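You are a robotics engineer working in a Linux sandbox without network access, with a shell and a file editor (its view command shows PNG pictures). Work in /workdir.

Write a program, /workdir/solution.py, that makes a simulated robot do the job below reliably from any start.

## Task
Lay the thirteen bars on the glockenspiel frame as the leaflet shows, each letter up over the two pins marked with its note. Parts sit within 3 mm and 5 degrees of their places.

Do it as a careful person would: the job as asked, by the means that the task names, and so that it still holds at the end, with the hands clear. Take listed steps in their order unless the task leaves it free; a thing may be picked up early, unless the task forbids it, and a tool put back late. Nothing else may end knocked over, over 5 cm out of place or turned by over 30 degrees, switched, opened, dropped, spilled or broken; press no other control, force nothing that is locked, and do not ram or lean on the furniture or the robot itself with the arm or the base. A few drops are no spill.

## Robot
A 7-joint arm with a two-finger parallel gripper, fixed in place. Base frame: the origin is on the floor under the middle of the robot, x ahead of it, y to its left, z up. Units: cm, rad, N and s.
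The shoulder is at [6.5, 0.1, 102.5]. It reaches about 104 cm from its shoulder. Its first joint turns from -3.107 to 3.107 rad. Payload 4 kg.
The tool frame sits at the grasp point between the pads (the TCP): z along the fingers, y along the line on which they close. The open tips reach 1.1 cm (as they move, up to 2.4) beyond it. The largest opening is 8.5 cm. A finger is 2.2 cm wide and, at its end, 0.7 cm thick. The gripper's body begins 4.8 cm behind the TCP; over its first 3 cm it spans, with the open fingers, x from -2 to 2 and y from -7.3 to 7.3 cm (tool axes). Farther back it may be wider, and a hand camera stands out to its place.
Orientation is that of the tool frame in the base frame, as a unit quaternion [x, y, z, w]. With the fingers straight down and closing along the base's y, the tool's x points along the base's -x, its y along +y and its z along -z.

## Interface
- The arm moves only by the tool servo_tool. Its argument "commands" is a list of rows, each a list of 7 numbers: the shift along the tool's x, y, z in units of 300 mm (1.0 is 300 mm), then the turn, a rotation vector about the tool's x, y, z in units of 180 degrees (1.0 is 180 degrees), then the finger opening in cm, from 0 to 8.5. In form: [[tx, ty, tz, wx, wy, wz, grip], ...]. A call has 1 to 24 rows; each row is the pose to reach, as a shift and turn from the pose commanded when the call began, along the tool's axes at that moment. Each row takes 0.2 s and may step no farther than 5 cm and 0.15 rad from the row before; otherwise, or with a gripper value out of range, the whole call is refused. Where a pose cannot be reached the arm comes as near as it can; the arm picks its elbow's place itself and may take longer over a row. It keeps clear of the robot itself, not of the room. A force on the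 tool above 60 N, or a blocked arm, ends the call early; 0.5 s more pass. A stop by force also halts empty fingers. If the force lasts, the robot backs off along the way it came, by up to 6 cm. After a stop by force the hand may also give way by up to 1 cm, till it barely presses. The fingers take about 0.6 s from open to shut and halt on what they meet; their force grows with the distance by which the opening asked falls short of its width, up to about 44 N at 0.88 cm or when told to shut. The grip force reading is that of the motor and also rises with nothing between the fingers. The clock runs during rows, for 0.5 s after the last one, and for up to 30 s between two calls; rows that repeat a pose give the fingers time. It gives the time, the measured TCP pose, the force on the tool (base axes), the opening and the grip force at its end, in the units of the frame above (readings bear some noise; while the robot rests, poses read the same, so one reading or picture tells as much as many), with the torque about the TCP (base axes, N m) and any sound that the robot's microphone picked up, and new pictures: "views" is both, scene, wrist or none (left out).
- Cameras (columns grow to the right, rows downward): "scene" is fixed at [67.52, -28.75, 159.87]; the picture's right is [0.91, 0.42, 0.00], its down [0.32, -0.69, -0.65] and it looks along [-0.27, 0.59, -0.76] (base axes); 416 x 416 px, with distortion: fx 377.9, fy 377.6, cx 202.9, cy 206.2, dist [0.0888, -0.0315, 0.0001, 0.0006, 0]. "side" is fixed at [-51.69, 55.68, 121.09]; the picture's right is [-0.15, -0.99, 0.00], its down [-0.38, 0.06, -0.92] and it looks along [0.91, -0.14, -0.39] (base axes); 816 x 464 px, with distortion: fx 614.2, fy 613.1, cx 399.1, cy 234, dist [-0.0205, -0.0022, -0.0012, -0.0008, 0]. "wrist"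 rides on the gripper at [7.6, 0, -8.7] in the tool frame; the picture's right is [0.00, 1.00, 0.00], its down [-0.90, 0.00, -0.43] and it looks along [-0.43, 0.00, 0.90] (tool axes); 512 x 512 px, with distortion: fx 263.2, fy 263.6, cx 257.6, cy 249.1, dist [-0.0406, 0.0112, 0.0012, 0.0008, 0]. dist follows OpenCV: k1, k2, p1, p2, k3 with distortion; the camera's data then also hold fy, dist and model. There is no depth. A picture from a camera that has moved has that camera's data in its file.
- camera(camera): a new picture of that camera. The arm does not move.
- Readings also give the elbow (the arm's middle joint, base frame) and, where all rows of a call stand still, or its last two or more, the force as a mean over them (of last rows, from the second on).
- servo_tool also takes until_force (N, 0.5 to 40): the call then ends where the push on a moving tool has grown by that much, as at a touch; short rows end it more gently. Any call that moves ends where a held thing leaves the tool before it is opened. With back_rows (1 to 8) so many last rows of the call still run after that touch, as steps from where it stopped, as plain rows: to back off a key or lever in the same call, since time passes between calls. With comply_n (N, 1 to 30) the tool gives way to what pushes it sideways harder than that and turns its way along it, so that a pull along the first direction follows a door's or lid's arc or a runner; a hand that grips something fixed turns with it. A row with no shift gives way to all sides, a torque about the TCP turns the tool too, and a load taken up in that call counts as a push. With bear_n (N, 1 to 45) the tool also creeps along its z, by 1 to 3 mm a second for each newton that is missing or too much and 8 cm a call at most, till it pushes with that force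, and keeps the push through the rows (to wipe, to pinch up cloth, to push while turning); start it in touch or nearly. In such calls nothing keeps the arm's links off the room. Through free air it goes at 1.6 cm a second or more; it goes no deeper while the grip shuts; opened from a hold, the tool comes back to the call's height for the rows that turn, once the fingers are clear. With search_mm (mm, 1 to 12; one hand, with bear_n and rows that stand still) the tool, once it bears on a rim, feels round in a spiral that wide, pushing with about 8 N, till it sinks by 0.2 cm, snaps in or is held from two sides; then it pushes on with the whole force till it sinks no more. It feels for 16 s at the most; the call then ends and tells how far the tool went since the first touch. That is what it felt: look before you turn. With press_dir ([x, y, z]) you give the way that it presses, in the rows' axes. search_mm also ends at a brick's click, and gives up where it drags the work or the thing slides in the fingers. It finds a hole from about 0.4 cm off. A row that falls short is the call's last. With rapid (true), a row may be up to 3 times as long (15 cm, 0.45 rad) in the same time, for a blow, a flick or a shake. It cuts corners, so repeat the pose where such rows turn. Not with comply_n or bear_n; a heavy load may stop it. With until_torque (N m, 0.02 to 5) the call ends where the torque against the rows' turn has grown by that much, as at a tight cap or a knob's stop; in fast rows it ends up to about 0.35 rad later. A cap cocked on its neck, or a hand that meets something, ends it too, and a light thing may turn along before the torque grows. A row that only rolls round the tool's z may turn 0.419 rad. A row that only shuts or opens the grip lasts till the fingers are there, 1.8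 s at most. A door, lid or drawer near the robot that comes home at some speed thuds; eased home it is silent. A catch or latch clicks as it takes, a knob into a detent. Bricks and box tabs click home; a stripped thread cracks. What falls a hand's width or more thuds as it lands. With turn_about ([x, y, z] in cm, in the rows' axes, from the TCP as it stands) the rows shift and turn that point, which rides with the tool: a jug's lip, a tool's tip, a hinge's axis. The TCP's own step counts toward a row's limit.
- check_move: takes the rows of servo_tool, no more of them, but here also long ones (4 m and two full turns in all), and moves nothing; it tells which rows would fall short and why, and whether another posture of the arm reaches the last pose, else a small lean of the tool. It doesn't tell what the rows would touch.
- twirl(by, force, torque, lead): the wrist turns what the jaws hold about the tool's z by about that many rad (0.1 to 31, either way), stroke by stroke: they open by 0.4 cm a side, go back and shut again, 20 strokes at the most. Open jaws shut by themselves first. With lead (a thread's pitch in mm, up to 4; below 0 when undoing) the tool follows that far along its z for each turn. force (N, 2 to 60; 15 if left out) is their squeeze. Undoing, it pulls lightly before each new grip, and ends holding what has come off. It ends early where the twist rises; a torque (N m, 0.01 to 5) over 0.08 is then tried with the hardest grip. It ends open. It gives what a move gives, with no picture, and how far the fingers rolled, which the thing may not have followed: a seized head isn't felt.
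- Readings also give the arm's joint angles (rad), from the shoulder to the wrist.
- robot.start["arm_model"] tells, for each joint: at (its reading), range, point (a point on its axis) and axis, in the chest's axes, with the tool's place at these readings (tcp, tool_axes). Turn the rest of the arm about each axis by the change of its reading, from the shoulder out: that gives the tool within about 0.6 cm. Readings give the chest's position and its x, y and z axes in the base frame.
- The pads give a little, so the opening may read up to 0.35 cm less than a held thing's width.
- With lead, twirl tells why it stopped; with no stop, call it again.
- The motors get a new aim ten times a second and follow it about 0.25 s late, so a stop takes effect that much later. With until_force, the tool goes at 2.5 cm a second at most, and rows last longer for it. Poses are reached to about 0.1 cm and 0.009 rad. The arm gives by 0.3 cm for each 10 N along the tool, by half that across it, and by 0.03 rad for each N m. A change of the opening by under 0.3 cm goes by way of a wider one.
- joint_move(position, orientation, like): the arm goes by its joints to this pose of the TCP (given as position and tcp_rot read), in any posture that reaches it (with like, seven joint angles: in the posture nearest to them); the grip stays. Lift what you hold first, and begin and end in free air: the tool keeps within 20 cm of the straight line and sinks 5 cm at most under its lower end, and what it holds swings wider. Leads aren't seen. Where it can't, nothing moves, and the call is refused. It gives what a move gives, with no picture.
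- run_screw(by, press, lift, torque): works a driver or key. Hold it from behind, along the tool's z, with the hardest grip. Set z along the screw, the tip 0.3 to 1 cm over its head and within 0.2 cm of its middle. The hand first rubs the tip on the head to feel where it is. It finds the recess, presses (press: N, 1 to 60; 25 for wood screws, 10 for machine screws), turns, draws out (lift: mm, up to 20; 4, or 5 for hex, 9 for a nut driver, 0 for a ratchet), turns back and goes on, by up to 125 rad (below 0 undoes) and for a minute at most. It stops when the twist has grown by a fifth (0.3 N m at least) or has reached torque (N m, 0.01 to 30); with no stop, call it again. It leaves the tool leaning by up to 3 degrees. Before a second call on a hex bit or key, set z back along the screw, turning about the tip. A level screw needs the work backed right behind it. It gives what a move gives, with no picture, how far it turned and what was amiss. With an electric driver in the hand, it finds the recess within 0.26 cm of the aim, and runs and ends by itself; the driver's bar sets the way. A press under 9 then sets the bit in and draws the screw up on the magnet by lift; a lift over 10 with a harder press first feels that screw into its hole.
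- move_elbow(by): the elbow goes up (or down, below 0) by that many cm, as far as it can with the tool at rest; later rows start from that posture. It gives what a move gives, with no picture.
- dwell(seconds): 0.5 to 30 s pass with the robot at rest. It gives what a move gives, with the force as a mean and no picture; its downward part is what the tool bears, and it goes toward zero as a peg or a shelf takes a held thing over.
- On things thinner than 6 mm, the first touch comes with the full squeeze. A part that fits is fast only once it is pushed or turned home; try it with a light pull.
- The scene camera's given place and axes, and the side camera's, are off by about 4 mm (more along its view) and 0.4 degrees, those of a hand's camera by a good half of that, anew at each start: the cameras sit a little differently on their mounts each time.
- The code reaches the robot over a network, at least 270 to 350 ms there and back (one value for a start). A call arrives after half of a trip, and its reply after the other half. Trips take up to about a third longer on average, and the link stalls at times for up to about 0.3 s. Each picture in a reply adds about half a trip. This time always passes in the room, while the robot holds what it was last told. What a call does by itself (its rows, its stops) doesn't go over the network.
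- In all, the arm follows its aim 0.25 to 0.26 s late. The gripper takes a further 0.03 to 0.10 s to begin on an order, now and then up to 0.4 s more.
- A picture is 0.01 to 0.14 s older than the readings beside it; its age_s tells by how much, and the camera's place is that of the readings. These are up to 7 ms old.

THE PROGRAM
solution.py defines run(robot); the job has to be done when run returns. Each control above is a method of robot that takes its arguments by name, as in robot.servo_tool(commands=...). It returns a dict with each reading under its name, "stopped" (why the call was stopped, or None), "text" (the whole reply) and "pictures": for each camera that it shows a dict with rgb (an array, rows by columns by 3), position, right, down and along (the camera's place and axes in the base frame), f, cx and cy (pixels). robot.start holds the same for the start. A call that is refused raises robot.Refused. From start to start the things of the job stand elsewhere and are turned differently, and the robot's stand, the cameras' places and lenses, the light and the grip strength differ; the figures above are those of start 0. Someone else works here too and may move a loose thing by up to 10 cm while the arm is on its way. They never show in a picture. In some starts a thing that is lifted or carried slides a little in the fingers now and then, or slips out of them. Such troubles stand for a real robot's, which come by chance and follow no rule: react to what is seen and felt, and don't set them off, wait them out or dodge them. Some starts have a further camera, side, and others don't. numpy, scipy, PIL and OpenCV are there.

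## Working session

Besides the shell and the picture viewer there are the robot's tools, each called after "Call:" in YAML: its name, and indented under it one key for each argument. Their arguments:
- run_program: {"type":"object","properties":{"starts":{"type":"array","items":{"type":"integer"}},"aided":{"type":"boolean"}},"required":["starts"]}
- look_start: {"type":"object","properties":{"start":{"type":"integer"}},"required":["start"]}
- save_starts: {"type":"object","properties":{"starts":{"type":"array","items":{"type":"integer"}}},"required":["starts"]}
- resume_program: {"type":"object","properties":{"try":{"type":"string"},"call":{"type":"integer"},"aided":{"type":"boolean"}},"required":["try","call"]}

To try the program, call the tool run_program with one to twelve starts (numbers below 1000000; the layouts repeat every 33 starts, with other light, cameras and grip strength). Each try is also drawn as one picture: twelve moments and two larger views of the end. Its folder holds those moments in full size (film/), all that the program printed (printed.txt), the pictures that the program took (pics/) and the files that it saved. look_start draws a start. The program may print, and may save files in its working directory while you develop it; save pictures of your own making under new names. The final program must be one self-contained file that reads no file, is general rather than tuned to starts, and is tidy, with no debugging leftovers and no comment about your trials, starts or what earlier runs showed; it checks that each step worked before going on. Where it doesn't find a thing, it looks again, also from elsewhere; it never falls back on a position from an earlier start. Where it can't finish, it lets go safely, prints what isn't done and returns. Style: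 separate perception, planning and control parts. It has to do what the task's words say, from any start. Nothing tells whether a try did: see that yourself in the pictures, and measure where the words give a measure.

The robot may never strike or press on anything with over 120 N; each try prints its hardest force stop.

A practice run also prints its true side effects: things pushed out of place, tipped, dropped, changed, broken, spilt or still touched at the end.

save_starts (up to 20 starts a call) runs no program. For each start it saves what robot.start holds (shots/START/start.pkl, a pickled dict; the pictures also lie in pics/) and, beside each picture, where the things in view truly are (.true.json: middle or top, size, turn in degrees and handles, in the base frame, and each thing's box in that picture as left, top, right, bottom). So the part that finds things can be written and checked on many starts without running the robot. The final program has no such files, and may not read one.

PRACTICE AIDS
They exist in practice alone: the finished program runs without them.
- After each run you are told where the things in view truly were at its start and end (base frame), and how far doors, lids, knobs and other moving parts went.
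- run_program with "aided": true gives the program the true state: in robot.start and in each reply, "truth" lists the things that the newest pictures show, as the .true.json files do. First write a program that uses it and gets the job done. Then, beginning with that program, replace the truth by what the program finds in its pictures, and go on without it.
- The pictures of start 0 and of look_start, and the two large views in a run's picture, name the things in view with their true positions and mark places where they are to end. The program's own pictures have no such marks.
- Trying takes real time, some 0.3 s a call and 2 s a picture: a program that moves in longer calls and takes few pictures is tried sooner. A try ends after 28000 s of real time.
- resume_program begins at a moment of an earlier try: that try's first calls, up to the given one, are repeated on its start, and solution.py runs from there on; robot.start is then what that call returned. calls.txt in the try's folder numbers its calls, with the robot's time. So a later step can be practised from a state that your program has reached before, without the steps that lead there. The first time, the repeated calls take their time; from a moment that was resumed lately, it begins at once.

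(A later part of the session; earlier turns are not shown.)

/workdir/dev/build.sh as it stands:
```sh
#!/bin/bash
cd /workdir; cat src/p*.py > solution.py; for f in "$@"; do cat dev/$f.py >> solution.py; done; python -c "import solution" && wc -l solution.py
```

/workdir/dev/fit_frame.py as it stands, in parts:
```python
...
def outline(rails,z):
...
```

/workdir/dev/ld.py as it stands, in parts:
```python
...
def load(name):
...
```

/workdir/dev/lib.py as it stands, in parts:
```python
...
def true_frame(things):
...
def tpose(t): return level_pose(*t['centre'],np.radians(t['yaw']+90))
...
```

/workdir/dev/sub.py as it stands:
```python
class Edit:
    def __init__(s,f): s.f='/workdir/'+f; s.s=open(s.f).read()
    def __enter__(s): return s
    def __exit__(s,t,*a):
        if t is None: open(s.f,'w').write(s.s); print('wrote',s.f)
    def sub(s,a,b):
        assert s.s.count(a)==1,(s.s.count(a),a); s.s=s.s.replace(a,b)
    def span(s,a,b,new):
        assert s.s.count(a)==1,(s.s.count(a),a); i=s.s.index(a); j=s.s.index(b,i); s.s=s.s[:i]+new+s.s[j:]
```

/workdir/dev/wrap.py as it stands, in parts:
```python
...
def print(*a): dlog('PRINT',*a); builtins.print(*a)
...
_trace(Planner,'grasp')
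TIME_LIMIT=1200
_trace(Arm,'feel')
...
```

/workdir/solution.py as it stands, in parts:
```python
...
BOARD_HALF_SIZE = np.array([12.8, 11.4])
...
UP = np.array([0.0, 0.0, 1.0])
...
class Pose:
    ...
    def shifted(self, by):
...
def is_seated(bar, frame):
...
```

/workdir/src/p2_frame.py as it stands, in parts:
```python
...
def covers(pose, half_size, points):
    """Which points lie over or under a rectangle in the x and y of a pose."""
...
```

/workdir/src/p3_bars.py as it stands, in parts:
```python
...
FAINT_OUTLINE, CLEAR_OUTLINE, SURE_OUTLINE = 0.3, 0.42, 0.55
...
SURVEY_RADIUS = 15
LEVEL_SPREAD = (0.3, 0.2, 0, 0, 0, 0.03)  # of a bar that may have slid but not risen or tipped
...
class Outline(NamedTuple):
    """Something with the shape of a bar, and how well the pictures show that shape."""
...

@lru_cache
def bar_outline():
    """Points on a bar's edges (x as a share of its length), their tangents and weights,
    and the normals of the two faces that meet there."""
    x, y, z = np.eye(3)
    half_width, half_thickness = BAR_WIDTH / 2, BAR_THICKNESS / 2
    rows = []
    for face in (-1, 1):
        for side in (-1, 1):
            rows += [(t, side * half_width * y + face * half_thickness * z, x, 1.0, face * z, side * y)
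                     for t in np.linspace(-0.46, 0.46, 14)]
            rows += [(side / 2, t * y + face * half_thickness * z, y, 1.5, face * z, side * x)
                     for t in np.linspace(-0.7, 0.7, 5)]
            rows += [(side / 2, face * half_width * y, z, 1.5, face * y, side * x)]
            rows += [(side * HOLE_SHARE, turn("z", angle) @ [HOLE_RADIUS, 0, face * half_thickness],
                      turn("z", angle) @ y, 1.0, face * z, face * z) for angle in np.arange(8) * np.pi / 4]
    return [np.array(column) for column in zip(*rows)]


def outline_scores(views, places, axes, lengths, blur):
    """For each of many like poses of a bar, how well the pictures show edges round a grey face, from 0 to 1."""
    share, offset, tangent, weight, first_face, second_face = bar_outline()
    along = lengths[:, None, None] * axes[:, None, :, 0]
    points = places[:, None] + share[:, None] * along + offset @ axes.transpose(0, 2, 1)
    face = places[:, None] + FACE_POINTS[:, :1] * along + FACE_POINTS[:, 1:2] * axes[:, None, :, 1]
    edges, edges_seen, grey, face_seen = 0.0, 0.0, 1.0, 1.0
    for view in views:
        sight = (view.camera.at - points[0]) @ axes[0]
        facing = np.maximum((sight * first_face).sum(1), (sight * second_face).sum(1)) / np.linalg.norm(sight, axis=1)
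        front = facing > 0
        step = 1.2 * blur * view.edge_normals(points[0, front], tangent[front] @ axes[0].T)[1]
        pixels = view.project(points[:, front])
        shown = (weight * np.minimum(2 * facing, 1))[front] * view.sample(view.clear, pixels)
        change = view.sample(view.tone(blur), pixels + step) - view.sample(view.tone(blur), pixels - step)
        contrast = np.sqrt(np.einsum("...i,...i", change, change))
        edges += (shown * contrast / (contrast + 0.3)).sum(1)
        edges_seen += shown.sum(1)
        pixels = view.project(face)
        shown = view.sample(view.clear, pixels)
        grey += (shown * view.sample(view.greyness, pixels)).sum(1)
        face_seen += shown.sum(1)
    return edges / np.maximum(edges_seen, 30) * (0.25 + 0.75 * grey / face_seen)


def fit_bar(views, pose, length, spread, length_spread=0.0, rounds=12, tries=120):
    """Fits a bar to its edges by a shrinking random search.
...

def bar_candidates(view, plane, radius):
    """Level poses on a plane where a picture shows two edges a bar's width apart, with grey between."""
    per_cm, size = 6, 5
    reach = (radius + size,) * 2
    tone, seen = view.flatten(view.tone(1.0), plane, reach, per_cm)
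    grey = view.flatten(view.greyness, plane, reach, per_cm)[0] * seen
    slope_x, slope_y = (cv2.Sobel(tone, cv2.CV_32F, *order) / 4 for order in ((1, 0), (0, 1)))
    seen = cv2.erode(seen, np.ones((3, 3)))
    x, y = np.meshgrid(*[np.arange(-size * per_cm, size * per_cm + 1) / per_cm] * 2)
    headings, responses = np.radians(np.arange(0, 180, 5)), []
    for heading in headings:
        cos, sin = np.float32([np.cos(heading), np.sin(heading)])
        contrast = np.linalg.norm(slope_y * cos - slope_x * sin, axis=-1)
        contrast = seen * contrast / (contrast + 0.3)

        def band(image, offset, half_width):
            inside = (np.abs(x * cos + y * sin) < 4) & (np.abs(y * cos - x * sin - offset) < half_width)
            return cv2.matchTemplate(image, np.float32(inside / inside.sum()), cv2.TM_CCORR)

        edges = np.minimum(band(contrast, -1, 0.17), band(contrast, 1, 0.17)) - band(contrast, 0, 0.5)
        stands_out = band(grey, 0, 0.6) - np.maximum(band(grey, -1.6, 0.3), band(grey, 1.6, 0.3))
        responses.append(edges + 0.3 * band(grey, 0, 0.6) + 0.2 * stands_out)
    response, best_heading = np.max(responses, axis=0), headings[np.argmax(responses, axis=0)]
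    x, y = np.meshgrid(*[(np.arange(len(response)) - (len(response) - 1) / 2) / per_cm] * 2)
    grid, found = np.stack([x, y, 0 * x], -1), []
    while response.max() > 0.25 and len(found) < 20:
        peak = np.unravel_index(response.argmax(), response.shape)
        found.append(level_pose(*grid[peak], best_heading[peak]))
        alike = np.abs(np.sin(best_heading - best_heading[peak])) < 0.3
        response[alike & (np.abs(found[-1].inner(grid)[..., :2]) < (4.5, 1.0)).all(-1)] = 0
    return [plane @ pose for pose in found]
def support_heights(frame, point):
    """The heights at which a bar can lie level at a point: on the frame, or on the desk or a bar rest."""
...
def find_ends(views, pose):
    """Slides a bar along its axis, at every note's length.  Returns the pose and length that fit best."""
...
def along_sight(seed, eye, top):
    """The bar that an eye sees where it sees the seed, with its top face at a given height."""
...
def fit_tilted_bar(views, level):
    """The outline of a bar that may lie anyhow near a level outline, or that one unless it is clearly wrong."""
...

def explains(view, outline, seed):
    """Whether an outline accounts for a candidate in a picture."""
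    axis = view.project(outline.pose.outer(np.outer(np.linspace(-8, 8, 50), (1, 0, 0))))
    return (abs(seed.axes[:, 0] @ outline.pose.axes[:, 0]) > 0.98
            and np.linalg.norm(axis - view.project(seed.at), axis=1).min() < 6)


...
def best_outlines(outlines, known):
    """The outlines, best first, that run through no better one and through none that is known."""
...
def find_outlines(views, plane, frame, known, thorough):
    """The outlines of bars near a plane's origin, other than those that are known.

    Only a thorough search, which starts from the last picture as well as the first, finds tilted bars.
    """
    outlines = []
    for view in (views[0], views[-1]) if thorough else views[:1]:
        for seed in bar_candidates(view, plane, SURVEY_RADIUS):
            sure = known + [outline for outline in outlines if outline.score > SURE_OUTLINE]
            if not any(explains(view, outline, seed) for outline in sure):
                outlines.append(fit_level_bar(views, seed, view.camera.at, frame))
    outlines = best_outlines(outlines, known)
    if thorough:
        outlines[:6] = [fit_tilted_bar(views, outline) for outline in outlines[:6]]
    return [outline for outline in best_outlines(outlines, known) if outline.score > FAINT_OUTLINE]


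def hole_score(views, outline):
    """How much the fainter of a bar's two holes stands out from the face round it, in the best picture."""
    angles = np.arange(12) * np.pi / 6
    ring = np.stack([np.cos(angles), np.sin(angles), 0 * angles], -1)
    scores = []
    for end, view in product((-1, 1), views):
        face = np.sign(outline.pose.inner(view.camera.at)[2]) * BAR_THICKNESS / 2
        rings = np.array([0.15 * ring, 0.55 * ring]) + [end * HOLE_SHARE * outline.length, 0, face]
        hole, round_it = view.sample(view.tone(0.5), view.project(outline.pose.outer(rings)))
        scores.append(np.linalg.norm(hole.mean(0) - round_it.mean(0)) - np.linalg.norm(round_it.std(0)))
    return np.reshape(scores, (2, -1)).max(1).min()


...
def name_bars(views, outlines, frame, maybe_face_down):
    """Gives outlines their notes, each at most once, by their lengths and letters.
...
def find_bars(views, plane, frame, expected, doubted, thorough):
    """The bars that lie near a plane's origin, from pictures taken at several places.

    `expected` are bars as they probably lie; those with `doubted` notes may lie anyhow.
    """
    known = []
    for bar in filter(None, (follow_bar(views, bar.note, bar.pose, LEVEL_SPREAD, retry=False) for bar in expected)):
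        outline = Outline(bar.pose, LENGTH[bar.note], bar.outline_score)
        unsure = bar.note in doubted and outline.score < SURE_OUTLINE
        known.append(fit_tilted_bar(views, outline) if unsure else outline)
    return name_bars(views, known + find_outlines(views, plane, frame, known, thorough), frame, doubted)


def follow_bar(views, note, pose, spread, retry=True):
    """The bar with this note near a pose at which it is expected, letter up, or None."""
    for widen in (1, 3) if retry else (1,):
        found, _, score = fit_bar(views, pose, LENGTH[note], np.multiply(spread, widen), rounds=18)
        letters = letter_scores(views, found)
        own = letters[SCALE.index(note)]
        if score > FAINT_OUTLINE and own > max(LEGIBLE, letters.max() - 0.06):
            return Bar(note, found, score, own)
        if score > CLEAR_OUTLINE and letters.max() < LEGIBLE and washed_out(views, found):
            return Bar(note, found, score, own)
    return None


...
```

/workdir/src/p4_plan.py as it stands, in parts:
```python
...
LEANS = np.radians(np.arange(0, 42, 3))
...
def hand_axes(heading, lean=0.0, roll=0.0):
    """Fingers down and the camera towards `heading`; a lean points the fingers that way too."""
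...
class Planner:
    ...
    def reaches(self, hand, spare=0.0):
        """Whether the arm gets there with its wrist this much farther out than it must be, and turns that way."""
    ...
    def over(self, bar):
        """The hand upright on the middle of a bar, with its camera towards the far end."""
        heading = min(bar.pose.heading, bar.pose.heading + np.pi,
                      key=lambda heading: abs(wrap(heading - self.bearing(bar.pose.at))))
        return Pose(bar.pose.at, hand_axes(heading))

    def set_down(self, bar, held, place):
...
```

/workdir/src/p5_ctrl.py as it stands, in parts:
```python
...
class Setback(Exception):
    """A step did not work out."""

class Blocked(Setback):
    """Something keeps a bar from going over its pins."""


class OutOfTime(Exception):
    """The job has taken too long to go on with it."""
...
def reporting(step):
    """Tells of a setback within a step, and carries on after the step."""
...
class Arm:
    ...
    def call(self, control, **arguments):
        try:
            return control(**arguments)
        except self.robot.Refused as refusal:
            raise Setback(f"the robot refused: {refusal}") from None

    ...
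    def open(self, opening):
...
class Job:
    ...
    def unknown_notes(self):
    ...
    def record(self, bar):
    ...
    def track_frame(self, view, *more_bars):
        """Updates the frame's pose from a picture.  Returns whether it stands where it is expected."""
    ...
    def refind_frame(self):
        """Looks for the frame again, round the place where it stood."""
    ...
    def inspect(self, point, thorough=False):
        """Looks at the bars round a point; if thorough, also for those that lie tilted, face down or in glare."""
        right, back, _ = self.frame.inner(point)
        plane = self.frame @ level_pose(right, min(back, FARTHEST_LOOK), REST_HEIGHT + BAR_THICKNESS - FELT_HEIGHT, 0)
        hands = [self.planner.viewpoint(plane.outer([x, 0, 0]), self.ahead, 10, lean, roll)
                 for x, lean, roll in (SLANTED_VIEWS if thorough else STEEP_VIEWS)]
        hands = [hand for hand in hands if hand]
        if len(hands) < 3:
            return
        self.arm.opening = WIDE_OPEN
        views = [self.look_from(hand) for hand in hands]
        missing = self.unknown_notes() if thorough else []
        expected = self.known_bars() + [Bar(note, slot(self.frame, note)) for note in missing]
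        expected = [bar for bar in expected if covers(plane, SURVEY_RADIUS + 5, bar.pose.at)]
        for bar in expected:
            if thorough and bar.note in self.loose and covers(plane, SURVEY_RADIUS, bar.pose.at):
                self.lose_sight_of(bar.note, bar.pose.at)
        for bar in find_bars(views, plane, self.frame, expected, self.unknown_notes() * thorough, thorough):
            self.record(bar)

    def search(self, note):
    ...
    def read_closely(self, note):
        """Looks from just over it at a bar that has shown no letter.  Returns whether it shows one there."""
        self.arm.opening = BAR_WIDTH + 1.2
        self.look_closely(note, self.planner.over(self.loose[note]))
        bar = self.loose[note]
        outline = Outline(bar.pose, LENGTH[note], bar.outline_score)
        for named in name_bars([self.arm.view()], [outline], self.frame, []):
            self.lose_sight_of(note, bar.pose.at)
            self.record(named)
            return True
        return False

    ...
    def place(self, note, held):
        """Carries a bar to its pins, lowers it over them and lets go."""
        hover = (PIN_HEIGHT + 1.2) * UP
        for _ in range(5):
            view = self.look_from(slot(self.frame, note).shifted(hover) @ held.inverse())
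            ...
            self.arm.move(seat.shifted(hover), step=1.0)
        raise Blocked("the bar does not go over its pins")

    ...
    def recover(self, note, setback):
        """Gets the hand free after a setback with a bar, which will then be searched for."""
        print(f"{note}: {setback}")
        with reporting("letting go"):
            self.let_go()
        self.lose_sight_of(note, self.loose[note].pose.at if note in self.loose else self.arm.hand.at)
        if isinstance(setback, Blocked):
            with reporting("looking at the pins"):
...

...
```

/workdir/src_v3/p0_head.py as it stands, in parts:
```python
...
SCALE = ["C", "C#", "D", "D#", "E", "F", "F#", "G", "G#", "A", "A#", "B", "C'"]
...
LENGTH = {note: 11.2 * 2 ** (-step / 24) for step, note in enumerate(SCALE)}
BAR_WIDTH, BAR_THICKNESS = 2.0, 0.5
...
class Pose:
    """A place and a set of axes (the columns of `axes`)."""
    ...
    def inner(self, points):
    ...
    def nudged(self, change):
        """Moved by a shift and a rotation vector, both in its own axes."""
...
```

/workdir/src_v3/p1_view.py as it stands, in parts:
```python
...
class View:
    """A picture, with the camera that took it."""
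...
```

View /workdir/dev/a.png

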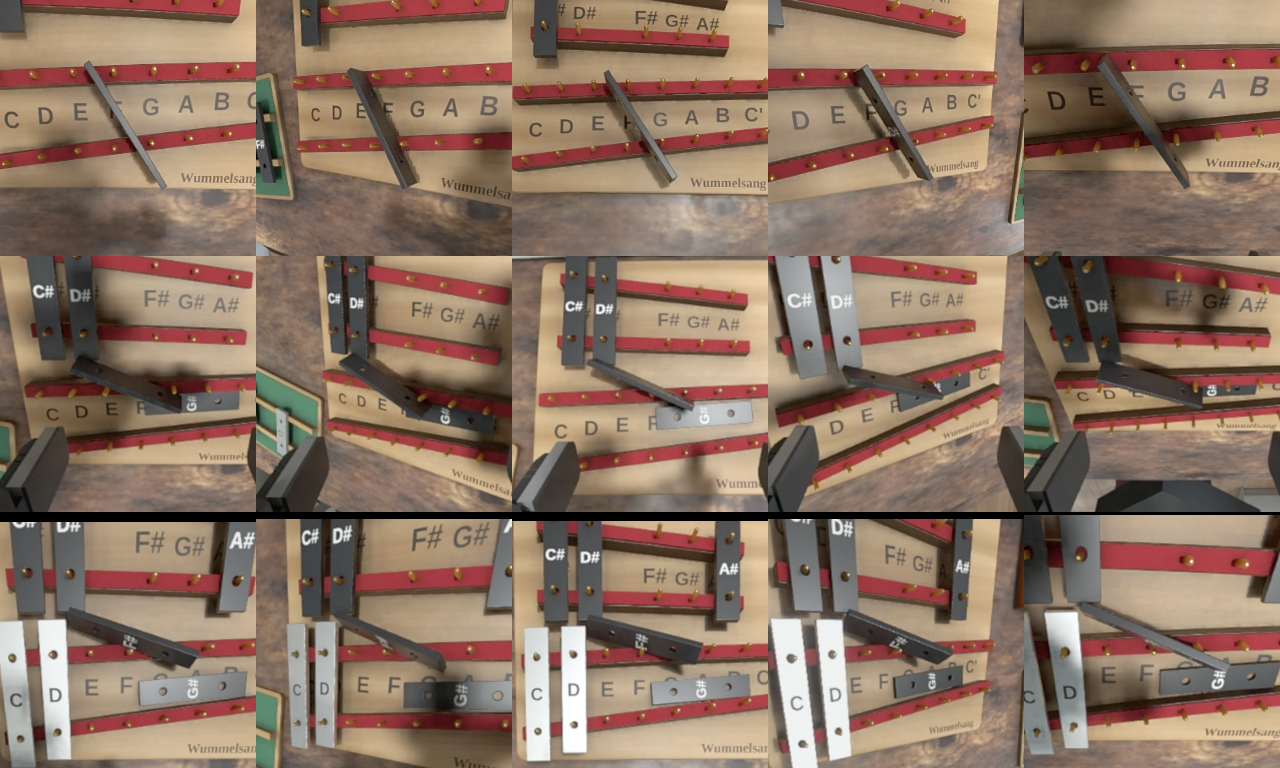

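```bash
cd /workdir; cat > /tmp/e4.py <<'EOF'
exec(open('/workdir/dev/sub.py').read())
with Edit('src/p3_bars.py') as e:
    e.sub('''def bar_candidates(view, plane, radius):
    """Level poses on a plane where a picture shows two edges a bar's width apart, with grey between."""
    per_cm, size = 6, 5
    reach = (radius + size,) * 2
''','''def bar_candidates(view, plane, width):
    """Level poses on a plane where a picture shows two edges so far apart with grey between, the best first."""
    per_cm, size, half = 6, 5, width / 2
    reach = (SURVEY_RADIUS + size,) * 2
''')
    e.sub('''        edges = np.minimum(band(contrast, -1, 0.17), band(contrast, 1, 0.17)) - band(contrast, 0, 0.5)
        stands_out = band(grey, 0, 0.6) - np.maximum(band(grey, -1.6, 0.3), band(grey, 1.6, 0.3))
        responses.append(edges + 0.3 * band(grey, 0, 0.6) + 0.2 * stands_out)
''','''        edges = np.minimum(band(contrast, -half, 0.17), band(contrast, half, 0.17)) - band(contrast, 0, 0.5 * half)
        beside = np.maximum(band(grey, -half - 0.6, 0.3), band(grey, half + 0.6, 0.3))
        responses.append(edges + 0.5 * band(grey, 0, 0.6 * half) - 0.2 * beside)
''')
    e.sub('bar_candidates(view, plane, SURVEY_RADIUS)','bar_candidates(view, plane, BAR_WIDTH)')
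    e.sub('''def explains(view''','''def fit_edgewise_bar(views, seed, eye, frame):
    """The outline of a bar that stands roughly on its edge, where an eye sees the seed."""
    starts = [along_sight(seed, eye, height + BAR_WIDTH / 2).nudged([0, 0, 0.3, np.pi / 2, 0, 0])
              for height in support_heights(frame, seed.at)]
    outlines = [fit_bar(views, start, 9.6, (1.2, 0.4, 0.3, 0.3, 0.05, 0.15), 1.0, rounds=9) for start in starts]
    pose = max(outlines, key=lambda outline: outline.score).pose
    return fit_bar(views, *find_ends(views, pose), (0.3, 0.25, 0.15, 0.2, 0.02, 0.06), 0.3, rounds=15)


def explains(view''')
    e.sub('''def hole_score(''','''def find_edgewise_outlines(views, plane, frame, known):
    """The same for bars that stand on their edges, and so look narrow."""
    outlines = []
    for view in views:
        seeds = [seed for seed in bar_candidates(view, plane, BAR_THICKNESS + 0.2)
                 if not any(explains(view, outline, seed, within=18) for outline in known + outlines)]
        fits = [fit_edgewise_bar(views, seed, view.camera.at, frame) for seed in seeds[:2]]
        outlines += [outline for outline in fits if outline.score > CLEAR_OUTLINE]
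    return best_outlines(outlines, known)


def hole_score(''')
    e.sub('''def explains(view, outline, seed):
    """Whether an outline accounts for a candidate in a picture."""''','''def explains(view, outline, seed, within=6):
    """Whether a candidate in a picture lies along an outline, within so many pixels of its axis."""''')
    e.sub('axis=1).min() < 6)','axis=1).min() < within)')
EOF
python /tmp/e4.py; cat > dev/t20.py <<'EOF'
exec(open('/workdir/dev/lib.py').read())
cv2.setNumThreads(1)
C=pickle.load(open('/tmp/cases.pkl','rb'))
for k in map(int,sys.argv[1:]):
    c=C[k]; V=[View(r['pic'],r['gap'],c['mount']) for r in c['recs']]; T=c['truth']
    frame=true_frame([T['frame']]); cam=V[0].camera
    hand_z=cam.axes@np.array([0,-0.43,0.9])
    # the aim of the first view
    sight=cam.axes@np.array([0,-0.31,0.96]); z=frame.at[2]-0.4; plane=Pose(cam.at+sight*(z-cam.at[2])/sight[2],frame.axes)
    known=[]
    for n,t in T.items():
        if n!='frame' and t['tilt']<4 and covers(plane,20,np.array(t['centre'])):
            b=follow_bar(V,n,tpose(t),LEVEL_SPREAD,False)
            if b: known.append(Outline(b.pose,LENGTH[n],b.outline_score))
    t0=time.time(); O=find_edgewise_outlines(V,plane,frame,known)
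    odd=[(n,t['tilt']) for n,t in T.items() if n!='frame' and 30<t['tilt']<150 and covers(plane,15,np.array(t['centre']))]
    if O or odd: print(k,'%.1fs'%(time.time()-t0),odd,frame.inner(plane.at))
    for o in O:
        n=min((n for n in T if n!='frame'),key=lambda n:np.linalg.norm(o.pose.at-T[n]['centre']))
        nb=name_bars(V,[o],frame,SCALE)
        print('    score %.2f len %.1f up %.2f holes %.2f'%(o.score,o.length,o.pose.axes[2,2],hole_score(V,o)),frame.inner(o.pose.at).round(1),'near',n,(o.pose.at-T[n]['centre']).round(2),T[n]['tilt'],[(b.note,round(float(b.letter_score),2)) for b in nb])
EOF
export OMP_NUM_THREADS=1 OPENBLAS_NUM_THREADS=1; (python dev/t20.py $(seq 0 2 94) > /tmp/a.txt 2>&1 &) ; timeout 560 python dev/t20.py $(seq 1 2 94) > /tmp/b.txt 2>&1; sleep 15; cat /tmp/a.txt /tmp/b.txt
```

```text
wrote /workdir/src/p3_bars.py
0 4.5s [] [-8.632  5.146 -0.4  ]
    score 0.60 len 10.8 up 1.00 holes 1.22 [-8.9 -2.4  0.4] near C# [-0.11  0.05  0.16] 180 [('C#', 0.42)]
    score 0.53 len 9.7 up 0.19 holes 0.00 [ 7.9 24.5 -0.2] near C# [30.83  7.1  -0.36] 180 []
    score 0.50 len 7.7 up -0.34 holes 0.01 [-13.2  13.2  -2.5] near C# [ 7.92 14.1  -2.7 ] 180 []
    score 0.50 len 9.9 up 0.28 holes -0.01 [-22.3  13.2  -2.4] near C# [ 1.47 20.47 -2.64] 180 []
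    score 0.49 len 8.0 up 0.34 holes 0.00 [ 9.3 18.2 -0.8] near C# [27.3   1.67 -1.01] 180 []
4 6.3s [('C#', 53)] [-9.144  5.005 -0.4  ]
    score 0.58 len 10.9 up 0.57 holes 0.78 [-7.7  1.1  1. ] near C# [-0.16  0.03  0.02] 53 [('C#', 0.93)]
    score 0.52 len 10.4 up 0.18 holes 0.00 [ 6.9 22.1  0. ] near C# [24.98  4.53 -0.97] 53 []
    score 0.50 len 7.8 up 0.33 holes -0.02 [-13.4  13.3  -2.6] near C# [ 4.45 12.64 -3.58] 53 []
    score 0.48 len 8.5 up 0.33 holes 0.00 [10.  18.6 -1.3] near C# [24.71 -0.06 -2.28] 53 []
    score 0.48 len 11.4 up 0.30 holes -0.01 [-21.2  13.1  -1.9] near C# [-1.24 18.01 -2.94] 53 []
    score 0.46 len 11.2 up 0.31 holes -0.01 [-3.8 13.3 -2.4] near C# [11.26  5.89 -3.43] 53 []
    score 0.44 len 10.7 up -0.32 holes 0.00 [-16.9  23.5  -1.5] near C# [ 9.14 22.36 -2.54] 53 []
6 3.6s [] [  4.887 -10.989  -0.4  ]
    score 0.60 len 10.4 up -0.99 holes 1.37 [  9.3 -12.9  -1.4] near D# [-0.05  0.05 -0.01] 169 [('D#', 0.21)]
8 3.2s [] [ -1.685 -22.256  -0.4  ]
    score 0.46 len 8.3 up -0.34 holes 0.20 [ -9.8 -33.5  -2.5] near D# [-13.75  -2.33  -0.14] 0 [('A#', 0.32)]
10 3.1s [('D#', 43)] [-0.255 -6.822 -0.4  ]
    score 0.59 len 10.3 up -0.76 holes 0.82 [-0.1 -6.8  0.9] near D# [-0.07  0.11  0.02] 43 [('D#', 0.9)]
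12 3.1s [('D#', 90)] [-1.155 -5.958 -0.4  ]
    score 0.46 len 10.2 up 0.05 holes 0.54 [-0.5 -6.4  1.1] near D# [-0.03  0.02  0.1 ] 90 [('D#', 0.63)]
14 3.0s [] [-13.6  -30.26  -0.4 ]
    score 0.48 len 8.0 up 0.29 holes -0.01 [-24.5 -46.6   0.8] near G [-21.08 -29.57   1.54] 0 []
    score 0.47 len 9.2 up -0.35 holes 0.02 [-17.9 -43.2   0.8] near C' [-20.29 -26.66   1.54] 0 []
16 3.1s [] [-22.228   0.14   -0.4  ]
    score 0.61 len 8.2 up -0.62 holes 0.00 [-14.4  13.   -1.8] near C# [ 1.08  9.31 -2.02] 0 []
18 3.3s [('D#', 90)] [-0.19  -0.208 -0.4  ]
    score 0.58 len 7.8 up -0.55 holes 0.00 [-16.2  13.3  -2.5] near C# [ 0.04 10.7  -2.65] 0 []
    score 0.55 len 11.3 up -0.57 holes 0.00 [15.7 18.1 -1.2] near C# [25.96 -8.4  -1.39] 0 []
    score 0.48 len 11.5 up -0.72 holes 0.00 [ 6.2 12.6 -1.4] near C# [15.39 -5.52 -1.64] 0 []
    score 0.42 len 10.2 up -0.03 holes 0.43 [-0.5 -6.4  1.2] near D# [-0.05  0.    0.25] 90 [('D#', 0.3)]
20 2.1s [] [-42.383  -0.019  -0.4  ]
    score 0.57 len 10.0 up -0.56 holes 0.00 [-22.1  13.1  -2. ] near C# [-4.27 14.84 -2.18] 0 []
38 3.2s [] [-19.335  -7.371  -0.4  ]
    score 0.46 len 9.5 up -0.44 holes 0.00 [-5.1  7.3 -0. ] near D# [ 1.8   0.97 -0.23] 0 []
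    score 0.46 len 8.7 up -0.80 holes 0.00 [-8.5  9.2  0.3] near C# [2.81 2.31 0.08] 0 []
40 3.2s [] [ 5.154 -3.015 -0.4  ]
    score 0.65 len 8.6 up -0.98 holes 2.17 [4.7 3.1 0.6] near A# [-0.02 -0.12  0.02] 18 [('A#', 0.91)]
    score 0.58 len 8.9 up 0.71 holes 0.00 [-10.9   9.5   1.3] near C# [1.27 4.22 1.07] 0 []
    score 0.48 len 9.4 up -0.70 holes 0.00 [-3.5 12.4 -1.3] near D# [ 6.49  3.41 -1.55] 0 []
42 3.2s [] [ 4.981 -2.981 -0.4  ]
    score 0.65 len 8.4 up -0.99 holes 2.15 [4.5 3.1 0.6] near A# [-0.01 -0.09  0.  ] 19 [('A#', 0.9)]
    score 0.59 len 11.2 up -0.72 holes 0.00 [-14.2  12.   -0.8] near C# [ 0.74  8.39 -1.02] 0 []
    score 0.56 len 10.8 up -0.80 holes 0.00 [ 2.8 10.9 -0.3] near G# [ 4.3   4.44 -0.52] 0 []
44 3.2s [] [ 4.727 -2.985 -0.4  ]
    score 0.67 len 8.4 up -0.94 holes 2.20 [4.5 3.1 0.6] near A# [-0.02 -0.14  0.02] 19 [('A#', 0.91)]
    score 0.61 len 7.8 up 0.78 holes 0.00 [-13.4   9.8   1.1] near C# [-0.28  6.3   0.86] 0 []
    score 0.45 len 8.3 up -0.75 holes 0.00 [-4.5 13.3 -2.2] near D# [ 6.42  4.66 -2.41] 0 []
46 3.0s [('A#', 136)] [ 2.393 -6.508 -0.4  ]
    score 0.52 len 8.5 up -0.86 holes 1.23 [ 3.7 -3.9  0.8] near A# [ 0.15 -0.19 -0.08] 136 [('A#', 0.24)]
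56 3.5s [] [-1.065 -0.634 -0.4  ]
    score 0.52 len 7.8 up -0.82 holes 0.00 [-14.4  13.   -1.6] near C# [ 1.31  9.14 -1.8 ] 0 []
64 3.5s [] [ 3.124  4.925 -0.4  ]
    score 0.62 len 9.0 up 0.99 holes 1.90 [4.5 2.7 0.3] near G# [0.06 0.03 0.06] 180 [('G#', 0.33)]
    score 0.49 len 9.8 up 0.07 holes 0.00 [ 6.5 19.8 -1.1] near F# [15.14  5.91 -1.27] 0 []
    score 0.46 len 7.9 up -0.66 holes 0.00 [18.2 22.8 -2.1] near G# [23.97  4.54 -2.32] 180 []
    score 0.43 len 8.8 up -0.32 holes -0.04 [-7.5 13.1 -1.6] near C# [ 6.28  4.41 -1.75] 0 []
72 3.7s [] [-5.238 -0.962 -0.4  ]
    score 0.67 len 11.3 up 0.64 holes 0.00 [-15.6  12.6  -1. ] near C# [-0.14  9.75 -1.17] 0 []
    score 0.48 len 11.4 up -0.76 holes 0.00 [ 6.3 13.3 -2.3] near F# [10.4   1.46 -2.55] 0 []
74 3.3s [('F#', 106)] [ 0.307  0.396 -0.4  ]
    score 0.59 len 8.2 up -0.54 holes 0.00 [-14.9  13.1  -2.2] near C# [ 0.77  9.61 -2.36] 0 []
    score 0.51 len 7.8 up -0.68 holes 0.00 [ 3.4 11.2  0.3] near D# [10.57 -2.39  0.14] 0 []
    score 0.44 len 9.4 up 0.20 holes 0.15 [-2.2 -1.5  1.3] near F# [ 0.08 -0.06  0.05] 106 [('F#', 0.28)]
76 3.3s [] [22.16  0.03 -0.4 ]
    score 0.56 len 10.2 up -0.70 holes 0.00 [ 6.  12.2 -1.5] near D# [13.12 -3.5  -1.72] 0 []
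84 3.5s [('F#', 71)] [-4.05  -4.844 -0.4  ]
    score 0.51 len 9.5 up -0.28 holes 0.19 [-1.4 -1.5  1. ] near F# [0.16 0.04 0.03] 71 [('F#', 0.9)]
86 3.4s [('F#', 69)] [-4.101 -4.833 -0.4  ]
    score 0.51 len 9.4 up -0.30 holes 0.23 [-1.4 -1.5  1.2] near F# [0.07 0.02 0.1 ] 69 [('F#', 0.89)]
88 3.2s [('F#', 70)] [-4.089 -4.796 -0.4  ]
    score 0.51 len 9.5 up -0.30 holes 0.26 [-1.3 -1.5  1.1] near F# [ 0.11 -0.02  0.01] 70 [('F#', 0.89)]
90 3.1s [('F#', 69)] [-3.974 -4.963 -0.4  ]
    score 0.51 len 9.4 up -0.31 holes 0.26 [-1.3 -1.5  1.1] near F# [ 0.13 -0.03  0.01] 69 [('F#', 0.88)]
92 3.2s [('F#', 69)] [-4.076 -5.051 -0.4  ]
    score 0.51 len 9.5 up -0.30 holes 0.18 [-1.4 -1.5  1.1] near F# [ 0.09  0.06 -0.  ] 69 [('F#', 0.88)]
94 3.3s [('F#', 69)] [-4.111 -4.983 -0.4  ]
    score 0.52 len 9.4 up -0.31 holes 0.29 [-1.3 -1.5  1.1] near F# [ 0.14 -0.05 -0.02] 69 [('F#', 0.88)]
1 5.9s [] [ -6.789 -11.096  -0.4  ]
    score 0.57 len 10.6 up -1.00 holes 0.95 [-9.  -2.4  0.3] near C# [-0.18  0.04  0.1 ] 180 [('D', 0.13)]
5 5.7s [] [-8.325  1.108 -0.4  ]
    score 0.59 len 10.1 up 0.55 holes 0.00 [-14.8  13.4  -2.6] near C# [ 2.88 14.14 -2.78] 0 []
    score 0.42 len 8.3 up -0.58 holes 0.00 [-5.5 12.7 -1.5] near C# [ 8.92  7.09 -1.74] 0 []
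7 3.8s [] [  3.513 -22.397  -0.4  ]
    score 0.44 len 9.0 up -0.50 holes -0.03 [ -6.  -33.   -2.4] near D# [-14.42  -0.97   0.04] 180 []
9 3.3s [('D#', 43)] [ -1.669 -12.483  -0.4  ]
    score 0.61 len 10.2 up -0.68 holes 1.34 [-0.1 -6.8  1. ] near D# [-0.08  0.06  0.05] 43 [('D#', 0.91)]
11 3.1s [('D#', 90)] [-0.221 -6.919 -0.4  ]
    score 0.45 len 10.3 up 0.03 holes 0.36 [-0.5 -6.4  1.1] near D# [-0.05  0.03  0.12] 90 [('D#', 0.56)]
13 3.0s [('D#', 90)] [ -0.971 -19.13   -0.4  ]
    score 0.43 len 8.4 up -0.36 holes 0.01 [ -9.3 -30.7  -2.2] near F# [ -8.62 -21.55  -1.51] 0 []
15 3.0s [('D#', 90)] [ -0.246 -13.111  -0.4  ]
    score 0.46 len 10.2 up 0.03 holes 0.29 [-0.5 -6.4  1.1] near D# [-0.08 -0.01  0.08] 90 [('D#', 0.86)]
17 2.2s [] [-41.887 -13.062  -0.4  ]
    score 0.45 len 7.6 up -0.02 holes -0.01 [-39.9 -32.3  -1.6] near E [-12.19 -15.84  -0.87] 0 []
21 3.2s [] [21.956  0.234 -0.4  ]
    score 0.56 len 7.9 up -0.72 holes 0.00 [ 9.4 13.5 -3.1] near C# [18.28 -7.21 -3.34] 0 []
31 3.1s [] [-1.601 -4.688 -0.4  ]
    score 0.63 len 10.2 up 0.99 holes 1.63 [-0.6 -6.9  0.4] near D# [-0.14  0.05  0.05] 6 [('D#', 0.92)]
33 3.1s [] [-1.398 -5.2   -0.4  ]
    score 0.57 len 10.2 up -1.00 holes 1.47 [-0.8 -6.7  0.4] near D# [-0.1   0.07  0.03] 6 [('D#', 0.89)]
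35 3.1s [] [-1.408 -5.229 -0.4  ]
    score 0.62 len 10.3 up 0.99 holes 1.47 [-0.7 -6.7  0.4] near D# [-0.1   0.06 -0.02] 6 [('D#', 0.89)]
37 3.2s [] [ 31.255 -20.966  -0.4  ]
    score 0.48 len 7.7 up -0.78 holes -0.01 [ 19.3 -37.   -0.8] near A [-17.23 -16.8   -0.07] 0 []
39 3.3s [] [ 5.668  4.687 -0.4  ]
    score 0.61 len 7.9 up 0.06 holes 0.00 [ 9.3 18.9 -0.7] near G# [14.57  5.47 -0.89] 0 []
    score 0.48 len 8.0 up -0.30 holes -0.04 [-5.8 12.8 -1.1] near D# [ 5.16  5.34 -1.29] 0 []
    score 0.47 len 11.3 up -0.73 holes 0.00 [17.3 23.8 -1.6] near G# [23.69  3.3  -1.83] 0 []
    score 0.45 len 10.8 up 0.63 holes -0.04 [ 9.9 13.5 -1.1] near G# [11.14  1.23 -1.28] 0 []
    score 0.42 len 7.8 up -0.37 holes -0.01 [ 9.5 12.3 -1.2] near G# [10.    0.7  -1.36] 0 []
41 3.3s [] [ 5.492 -2.685 -0.4  ]
    score 0.66 len 7.9 up -0.80 holes 0.00 [ 9.6 13.3 -2.4] near G# [10.82  1.28 -2.64] 0 []
    score 0.64 len 8.4 up -0.99 holes 2.01 [4.5 3.1 0.6] near A# [-0.01 -0.09 -0.02] 19 [('A#', 0.88)]
    score 0.49 len 9.7 up -0.75 holes 0.00 [ 1.8 12.5 -1.3] near G# [ 4.71  6.23 -1.5 ] 0 []
43 3.3s [] [ 5.101 -2.915 -0.4  ]
    score 0.67 len 8.4 up 0.92 holes 2.32 [4.5 3.1 0.6] near A# [-0.02 -0.11  0.03] 19 [('A#', 0.91)]
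    score 0.54 len 8.6 up -0.80 holes 0.00 [-3.2 10.9 -0.3] near D# [ 5.63  2.15 -0.53] 0 []
45 3.3s [] [ 5.229 -3.1   -0.4  ]
    score 0.65 len 9.7 up -0.81 holes 0.00 [10.5 13.2 -2.4] near G# [11.33  0.61 -2.56] 0 []
    score 0.64 len 8.6 up -0.98 holes 2.18 [4.5 3.1 0.6] near A# [ 0.02 -0.08 -0.02] 19 [('A#', 0.91)]
    score 0.53 len 8.3 up 0.74 holes 0.00 [-9.4 11.9 -0.7] near C# [ 4.06  4.98 -0.86] 0 []
47 3.3s [] [-8.705  5.22  -0.4  ]
    score 0.53 len 7.7 up 0.28 holes -0.02 [-15.9  12.9  -1.7] near C# [ 0.   10.38 -1.85] 0 []
    score 0.48 len 11.3 up -0.31 holes -0.02 [-7.  13.  -1.7] near C# [ 6.36  4.12 -1.93] 0 []
    score 0.47 len 9.9 up 0.16 holes 0.00 [ 6.6 18.9  0. ] near G# [12.59  7.4  -0.16] 0 []
55 3.7s [] [ 0.24   0.572 -0.4  ]
    score 0.52 len 9.9 up -0.59 holes 0.00 [15.8 17.7 -1.2] near D# [22.89  8.79 -1.42] 0 []
    score 0.51 len 11.1 up -0.79 holes 0.00 [ 3.8 12.3 -1.6] near C# [13.62 -4.12 -1.79] 0 []
    score 0.47 len 9.1 up -0.72 holes 0.00 [-12.8  12.8  -1.5] near C# [ 2.2   7.97 -1.72] 0 []
57 3.3s [('A#', 40)] [ 5.635  5.189 -0.4  ]
    score 0.52 len 9.3 up -0.01 holes 0.00 [ 6.1 20.9  0.8] near G# [13.65  9.18  0.6 ] 0 []
    score 0.49 len 7.9 up -0.27 holes -0.04 [-6.9 13.3 -2.3] near C# [ 6.78  4.08 -2.53] 0 []
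    score 0.46 len 8.2 up -0.74 holes 0.00 [16.7 22.1 -1.5] near G# [21.99  2.53 -1.67] 0 []
    score 0.45 len 10.9 up 0.62 holes -0.04 [ 9.8 13.7 -1.2] near G# [11.23  1.41 -1.37] 0 []
73 3.5s [('F#', 106)] [ 0.391  5.148 -0.4  ]
    score 0.46 len 7.7 up 0.10 holes 0.00 [ 6.8 18.5 -1. ] near D# [18.1   0.34 -1.18] 0 []
    score 0.44 len 9.4 up 0.23 holes 0.49 [-2.2 -1.5  1.3] near F# [ 0.04 -0.02  0.08] 106 [('F#', 0.18)]
75 3.2s [('F#', 106)] [  0.074 -12.488  -0.4  ]
    score 0.57 len 9.6 up 0.32 holes 0.00 [-2.1 -1.4  1.6] near F# [ 0.19 -0.03  0.38] 106 []
77 3.5s [] [-21.816   0.749  -0.4  ]
    score 0.56 len 8.5 up -0.05 holes 0.00 [-27.5  18.3  -1.8] near C# [-4.5  22.19 -1.96] 0 []
    score 0.51 len 9.6 up -0.76 holes 0.00 [-13.8  12.7  -1.6] near C# [ 1.19  8.57 -1.81] 0 []
83 4.5s [] [19.415 -6.158 -0.4  ]
    score 0.75 len 10.6 up -0.97 holes 2.06 [27.  -6.5 -1. ] near D [ 0.13 -0.12  0.03] 11 [('D', 0.95)]
```

```bash
cd /workdir; cat > /tmp/e5.py <<'EOF'
exec(open('/workdir/dev/sub.py').read())
with Edit('src/p3_bars.py') as e:
    e.span('def find_edgewise_outlines','def hole_score(','''def find_edgewise_outlines(views, plane, frame, known):
    """The same, nearer to the plane's origin, for bars that stand on their edges and so look narrow."""
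    outlines = []
    for view in views:
        seeds = [seed for seed in bar_candidates(view, plane, BAR_THICKNESS + 0.2) if covers(plane, (12, 9), seed.at)
                 and not any(explains(view, outline, seed, within=18) for outline in known + outlines)]
        fits = [fit_edgewise_bar(views, seed, view.camera.at, frame) for seed in seeds[:2]]
        outlines += [outline for outline in fits if outline.score > CLEAR_OUTLINE]
    return best_outlines(outlines, known)


''')
    e.span('''    known = []
    for bar in filter(None''','def follow_bar(','''    known = []
    for bar in filter(None, (follow_bar(views, bar.note, bar.pose, LEVEL_SPREAD, retry=False) for bar in expected)):
        unsure = bar.note in doubted and bar.outline_score < SURE_OUTLINE
        known.append(fit_tilted_bar(views, outline_of(bar)) if unsure else outline_of(bar))
    bars = name_bars(views, known + find_outlines(views, plane, frame, known, thorough), frame, doubted)
    if set(doubted) <= {bar.note for bar in bars}:
        return bars
    known = [outline_of(bar) for bar in bars]
    return name_bars(views, known + find_edgewise_outlines(views, plane, frame, known), frame, doubted)


''')
    e.sub('''@lru_cache
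def bar_outline():''','''def outline_of(bar):
    return Outline(bar.pose, LENGTH[bar.note], bar.outline_score)


@lru_cache
def bar_edges():''')
    e.sub('= bar_outline()','= bar_edges()')
with Edit('src/p5_ctrl.py') as e:
    e.sub('''class Blocked(Setback):
    """Something keeps a bar from going over its pins."""


''','')
    e.sub('raise Blocked(','raise Setback(')
    e.sub('''        print(f"{note}: {setback}")
        with reporting("letting go"):''','''        print(f"{note}: {setback}")
        maybe_blocked = self.arm.load and covers(self.frame, BOARD_HALF_SIZE, self.arm.hand.at)
        with reporting("letting go"):''')
    e.sub('if isinstance(setback, Blocked):','if maybe_blocked:')
    e.sub('''        for bar in find_bars(views, plane, self.frame, expected, self.unknown_notes() * thorough, thorough):
            self.record(bar)
''','''        bars = find_bars(views, plane, self.frame, expected, self.unknown_notes() if thorough else [], thorough)
        frame_in_doubt = any(bar.note in self.laid or covers(self.frame, BOARD_HALF_SIZE + 3, bar.pose.at)
                             for bar in bars if not is_seated(bar, self.frame))
        if frame_in_doubt and not self.track_frame(views[0], *bars):
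            self.refind_frame()
        for bar in bars:
            self.record(bar)
''')
    e.sub('''        outline = Outline(bar.pose, LENGTH[note], bar.outline_score)
        for named in name_bars([self.arm.view()], [outline], self.frame, []):''','''        for named in name_bars([self.arm.view()], [outline_of(bar)], self.frame, []):''')
EOF
python /tmp/e5.py; sed -i 's/bar_outline()/bar_edges()/' dev/lib.py; dev/build.sh wrap drop moved; sed -i 's/^TIME_LIMIT=1200/TIME_LIMIT=1600/' solution.py; awk 'length>120{print FILENAME": "FNR}' src/*.py; dev/show.sh 023_start48 | grep -v 'find_bars -> $' | head -60
```

```text
wrote /workdir/src/p3_bars.py
wrote /workdir/src/p5_ctrl.py
1545 solution.py
== 023_start48
INJECT rest belief shift [-9.45  0.72  0.  ]
#25 grasp -> G(P[54.59 23.44 77.13] [ 39.1  -9.  180. ] op3.2 sp0.91 True) t=73
#26 follow_bar D# -> None t=77
#26 pick FAILED the bar is not where it was
PRINT D#: the bar is not where it was
#32 grasp -> G(P[64.15 22.64 77.13] [ 38.8  -9.  180. ] op3.2 sp0.91 True) t=90
#43 grasp -> G(P[37.05 56.28 77.13] [ 47.5  -9.  180. ] op3.2 sp0.91 True) t=128
#61 grasp -> G(P[73.11 11.74 77.13] [ 34.2  -9.  180. ] op3.2 sp0.91 True) t=166
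INJECT drop at row 4 of 19
#78 place FAILED the bar slipped out of the fingers
PRINT A#: the bar slipped out of the fingers
#83 grasp -> G(P[31.88 62.67 77.13] [  46.   -9. -180.] op3.2 sp0.91 True) t=230
INJECT drop at row 12 of 15
#89 place FAILED the bar slipped out of the fingers
PRINT A#: the bar slipped out of the fingers
        A# [62.1  48.43 78.86] h46 up1.00 o0.56 l0.93 | err [ 0.2  -0.17 -0.34] -0 tilt 18 t=273
INJECT frame belief shift [-3.64 -9.1   0.  ] 0.10861529677624404
#96 grasp -> G(P[62.1  48.43 77.97] [ 45.6  -6.  180. ] op3.2 sp0.94 True) t=273
#97 follow_bar A# -> A# [61.87 48.38 78.86] h46 up1.00 o0.60 l0.82 | err [-0.03 -0.22 -0.34] -0 tilt 18 t=288
   #99 advance/pick/feel STOP stopped in row 4: the force on the tool changed by as much a [61.94 48.15 82.29] [0.1, 0.7, 0.2] 3.15
#99 pick FAILED the fingers met something beside the bar
PRINT A#: the fingers met something beside the bar
        A# [61.98 48.43 79.26] h46 up0.95 o0.67 l0.93 | err [-0.02 -0.17  0.06] -0 tilt 18
#106 grasp -> G(P[61.03 47.68 78.81] [  43.7   -5.7 -161. ] op2.6 sp0.54 True) t=307
#107 follow_bar A# -> A# [61.96 48.49 79.28] h46 up0.95 o0.56 l0.89 | err [-0.04 -0.11  0.08] -0 tilt 18 t=327
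   #109 advance/pick/feel STOP stopped in row 7: the force on the tool changed by as much a [61.61 46.96 81.49] [1.9, -0.4, 1.2] 2.65
#110 pick FAILED the fingers did not close on a bar
PRINT A#: the fingers did not close on a bar
        A# [61.58 48.89 79.26] h45 up0.93 o0.67 l0.93 | err [-0.02 -0.11  0.06] -0 tilt 19 t=349
#117 grasp -> G(P[61.45 49.02 78.8 ] [  41.4   -8.3 -157.9] op2.6 sp0.58 True) t=349
#118 follow_bar A# -> A# [61.56 48.94 79.28] h45 up0.93 o0.56 l0.89 | err [-0.04 -0.06  0.08] 0 tilt 19 t=368
   #120 advance/pick/feel STOP stopped in row 4: the force on the tool changed by as much a [61.78 48.07 82.81] [0.3, -0.3, 1.5] 2.62
#120 pick FAILED the fingers met something beside the bar
PRINT A#: the fingers met something beside the bar
        A# [61.59 48.87 79.27] h45 up0.94 o0.68 l0.92 | err [-0.01 -0.13  0.07] 0 tilt 19 t=385
#126 grasp -> G(P[59.45 47.05 78.66] [  43.    -5.6 -160.1] op2.6 sp0.73 True) t=385
#127 drag FAILED the hand did not arrive
PRINT A#: the hand did not arrive
        A# [61.59 48.87 79.27] h45 up0.94 o0.68 l0.92 | err [-0.01 -0.13  0.07] 0 tilt 19 t=417
#132 grasp -> G(P[61.45 49.01 78.74] [  41.6   -8.4 -159.7] op3.2 sp0.65 True) t=417
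#133 follow_bar A# -> A# [61.56 48.98 79.31] h45 up0.94 o0.54 l0.90 | err [-0.04 -0.02  0.11] 0 tilt 19 t=436
   #135 advance/pick/feel STOP stopped in row 4: the force on the tool changed by as much a [61.81 48.2  82.64] [0.0, -0.8, 0.5] 3.24
#135 pick FAILED the fingers met something beside the bar
PRINT A#: the fingers met something beside the bar
        A# [61.58 48.86 79.26] h45 up0.94 o0.68 l0.91 | err [-0.02 -0.14  0.06] 0 tilt 19 t=455
#142 grasp -> G(P[60.61 48.13 78.79] [  43.2   -5.6 -160. ] op2.6 sp0.57 True) t=455
#143 follow_bar A# -> A# [61.59 48.97 79.29] h45 up0.94 o0.55 l0.87 | err [-0.01 -0.03  0.09] 0 tilt 19 t=473
   #145 advance/pick/feel STOP stopped in row 5: the force on the tool changed by as much a [61.04 47.46 82.62] [0.1, 0.3, 1.6] 2.57
#145 pick FAILED the fingers met something beside the bar
PRINT A#: the fingers met something beside the bar
        A# [61.59 48.85 79.27] h45 up0.94 o0.67 l0.91 | err [-0.01 -0.15  0.07] 0 tilt 19 t=492
#152 grasp -> G(P[59.46 47.02 78.65] [  43.2   -5.6 -159.9] op2.6 sp0.73 True) t=492
#153 follow_bar A# -> A# [61.58 48.91 79.29] h45 up0.94 o0.58 l0.88 | err [-0.02 -0.09  0.09] 0 tilt 19 t=508
INJECT drop at row 4 of 6
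#158 place FAILED the bar slipped out of the fingers
PRINT A#: the bar slipped out of the fingers
        A# [55.98 44.51 79.57] h-135 up-0.66 o0.57 l0.24 | err [ 0.08 -0.19  0.07] 0 tilt 136 t=532
#165 grasp -> G(P[56.26 44.28 79.21] [ 45.8   0.  131.6] op3.2 sp0.51 False) t=552
#167 bare_place -> P[41.65 29.81 76.01] [-38.8   0.    0. ] t=557
```

```bash
cd /workdir; cat > /tmp/e6.py <<'EOF'
exec(open('/workdir/dev/sub.py').read())
with Edit('src/p4_plan.py') as e:
    e.sub('''"""The hand upright on the middle of a bar, with its camera towards the far end."""''','''"""The hand on the middle of a bar, as upright as it can be, with its camera towards the far end."""''')
    e.sub('''        return Pose(bar.pose.at, hand_axes(heading))
''','''        hands = [Pose(bar.pose.at, hand_axes(heading, lean)) for lean in LEANS]
        return next((hand for hand in hands if self.reaches(hand.shifted(5 * UP))), hands[0])
''')
EOF
python /tmp/e6.py; dev/build.sh wrap drop moved; sed -i 's/^TIME_LIMIT=1200/TIME_LIMIT=1600/' solution.py; cp /tmp/cases.pkl dev/cases23.pkl; rm runs/023*/log.pkl
```

```text
wrote /workdir/src/p4_plan.py
1546 solution.py
```

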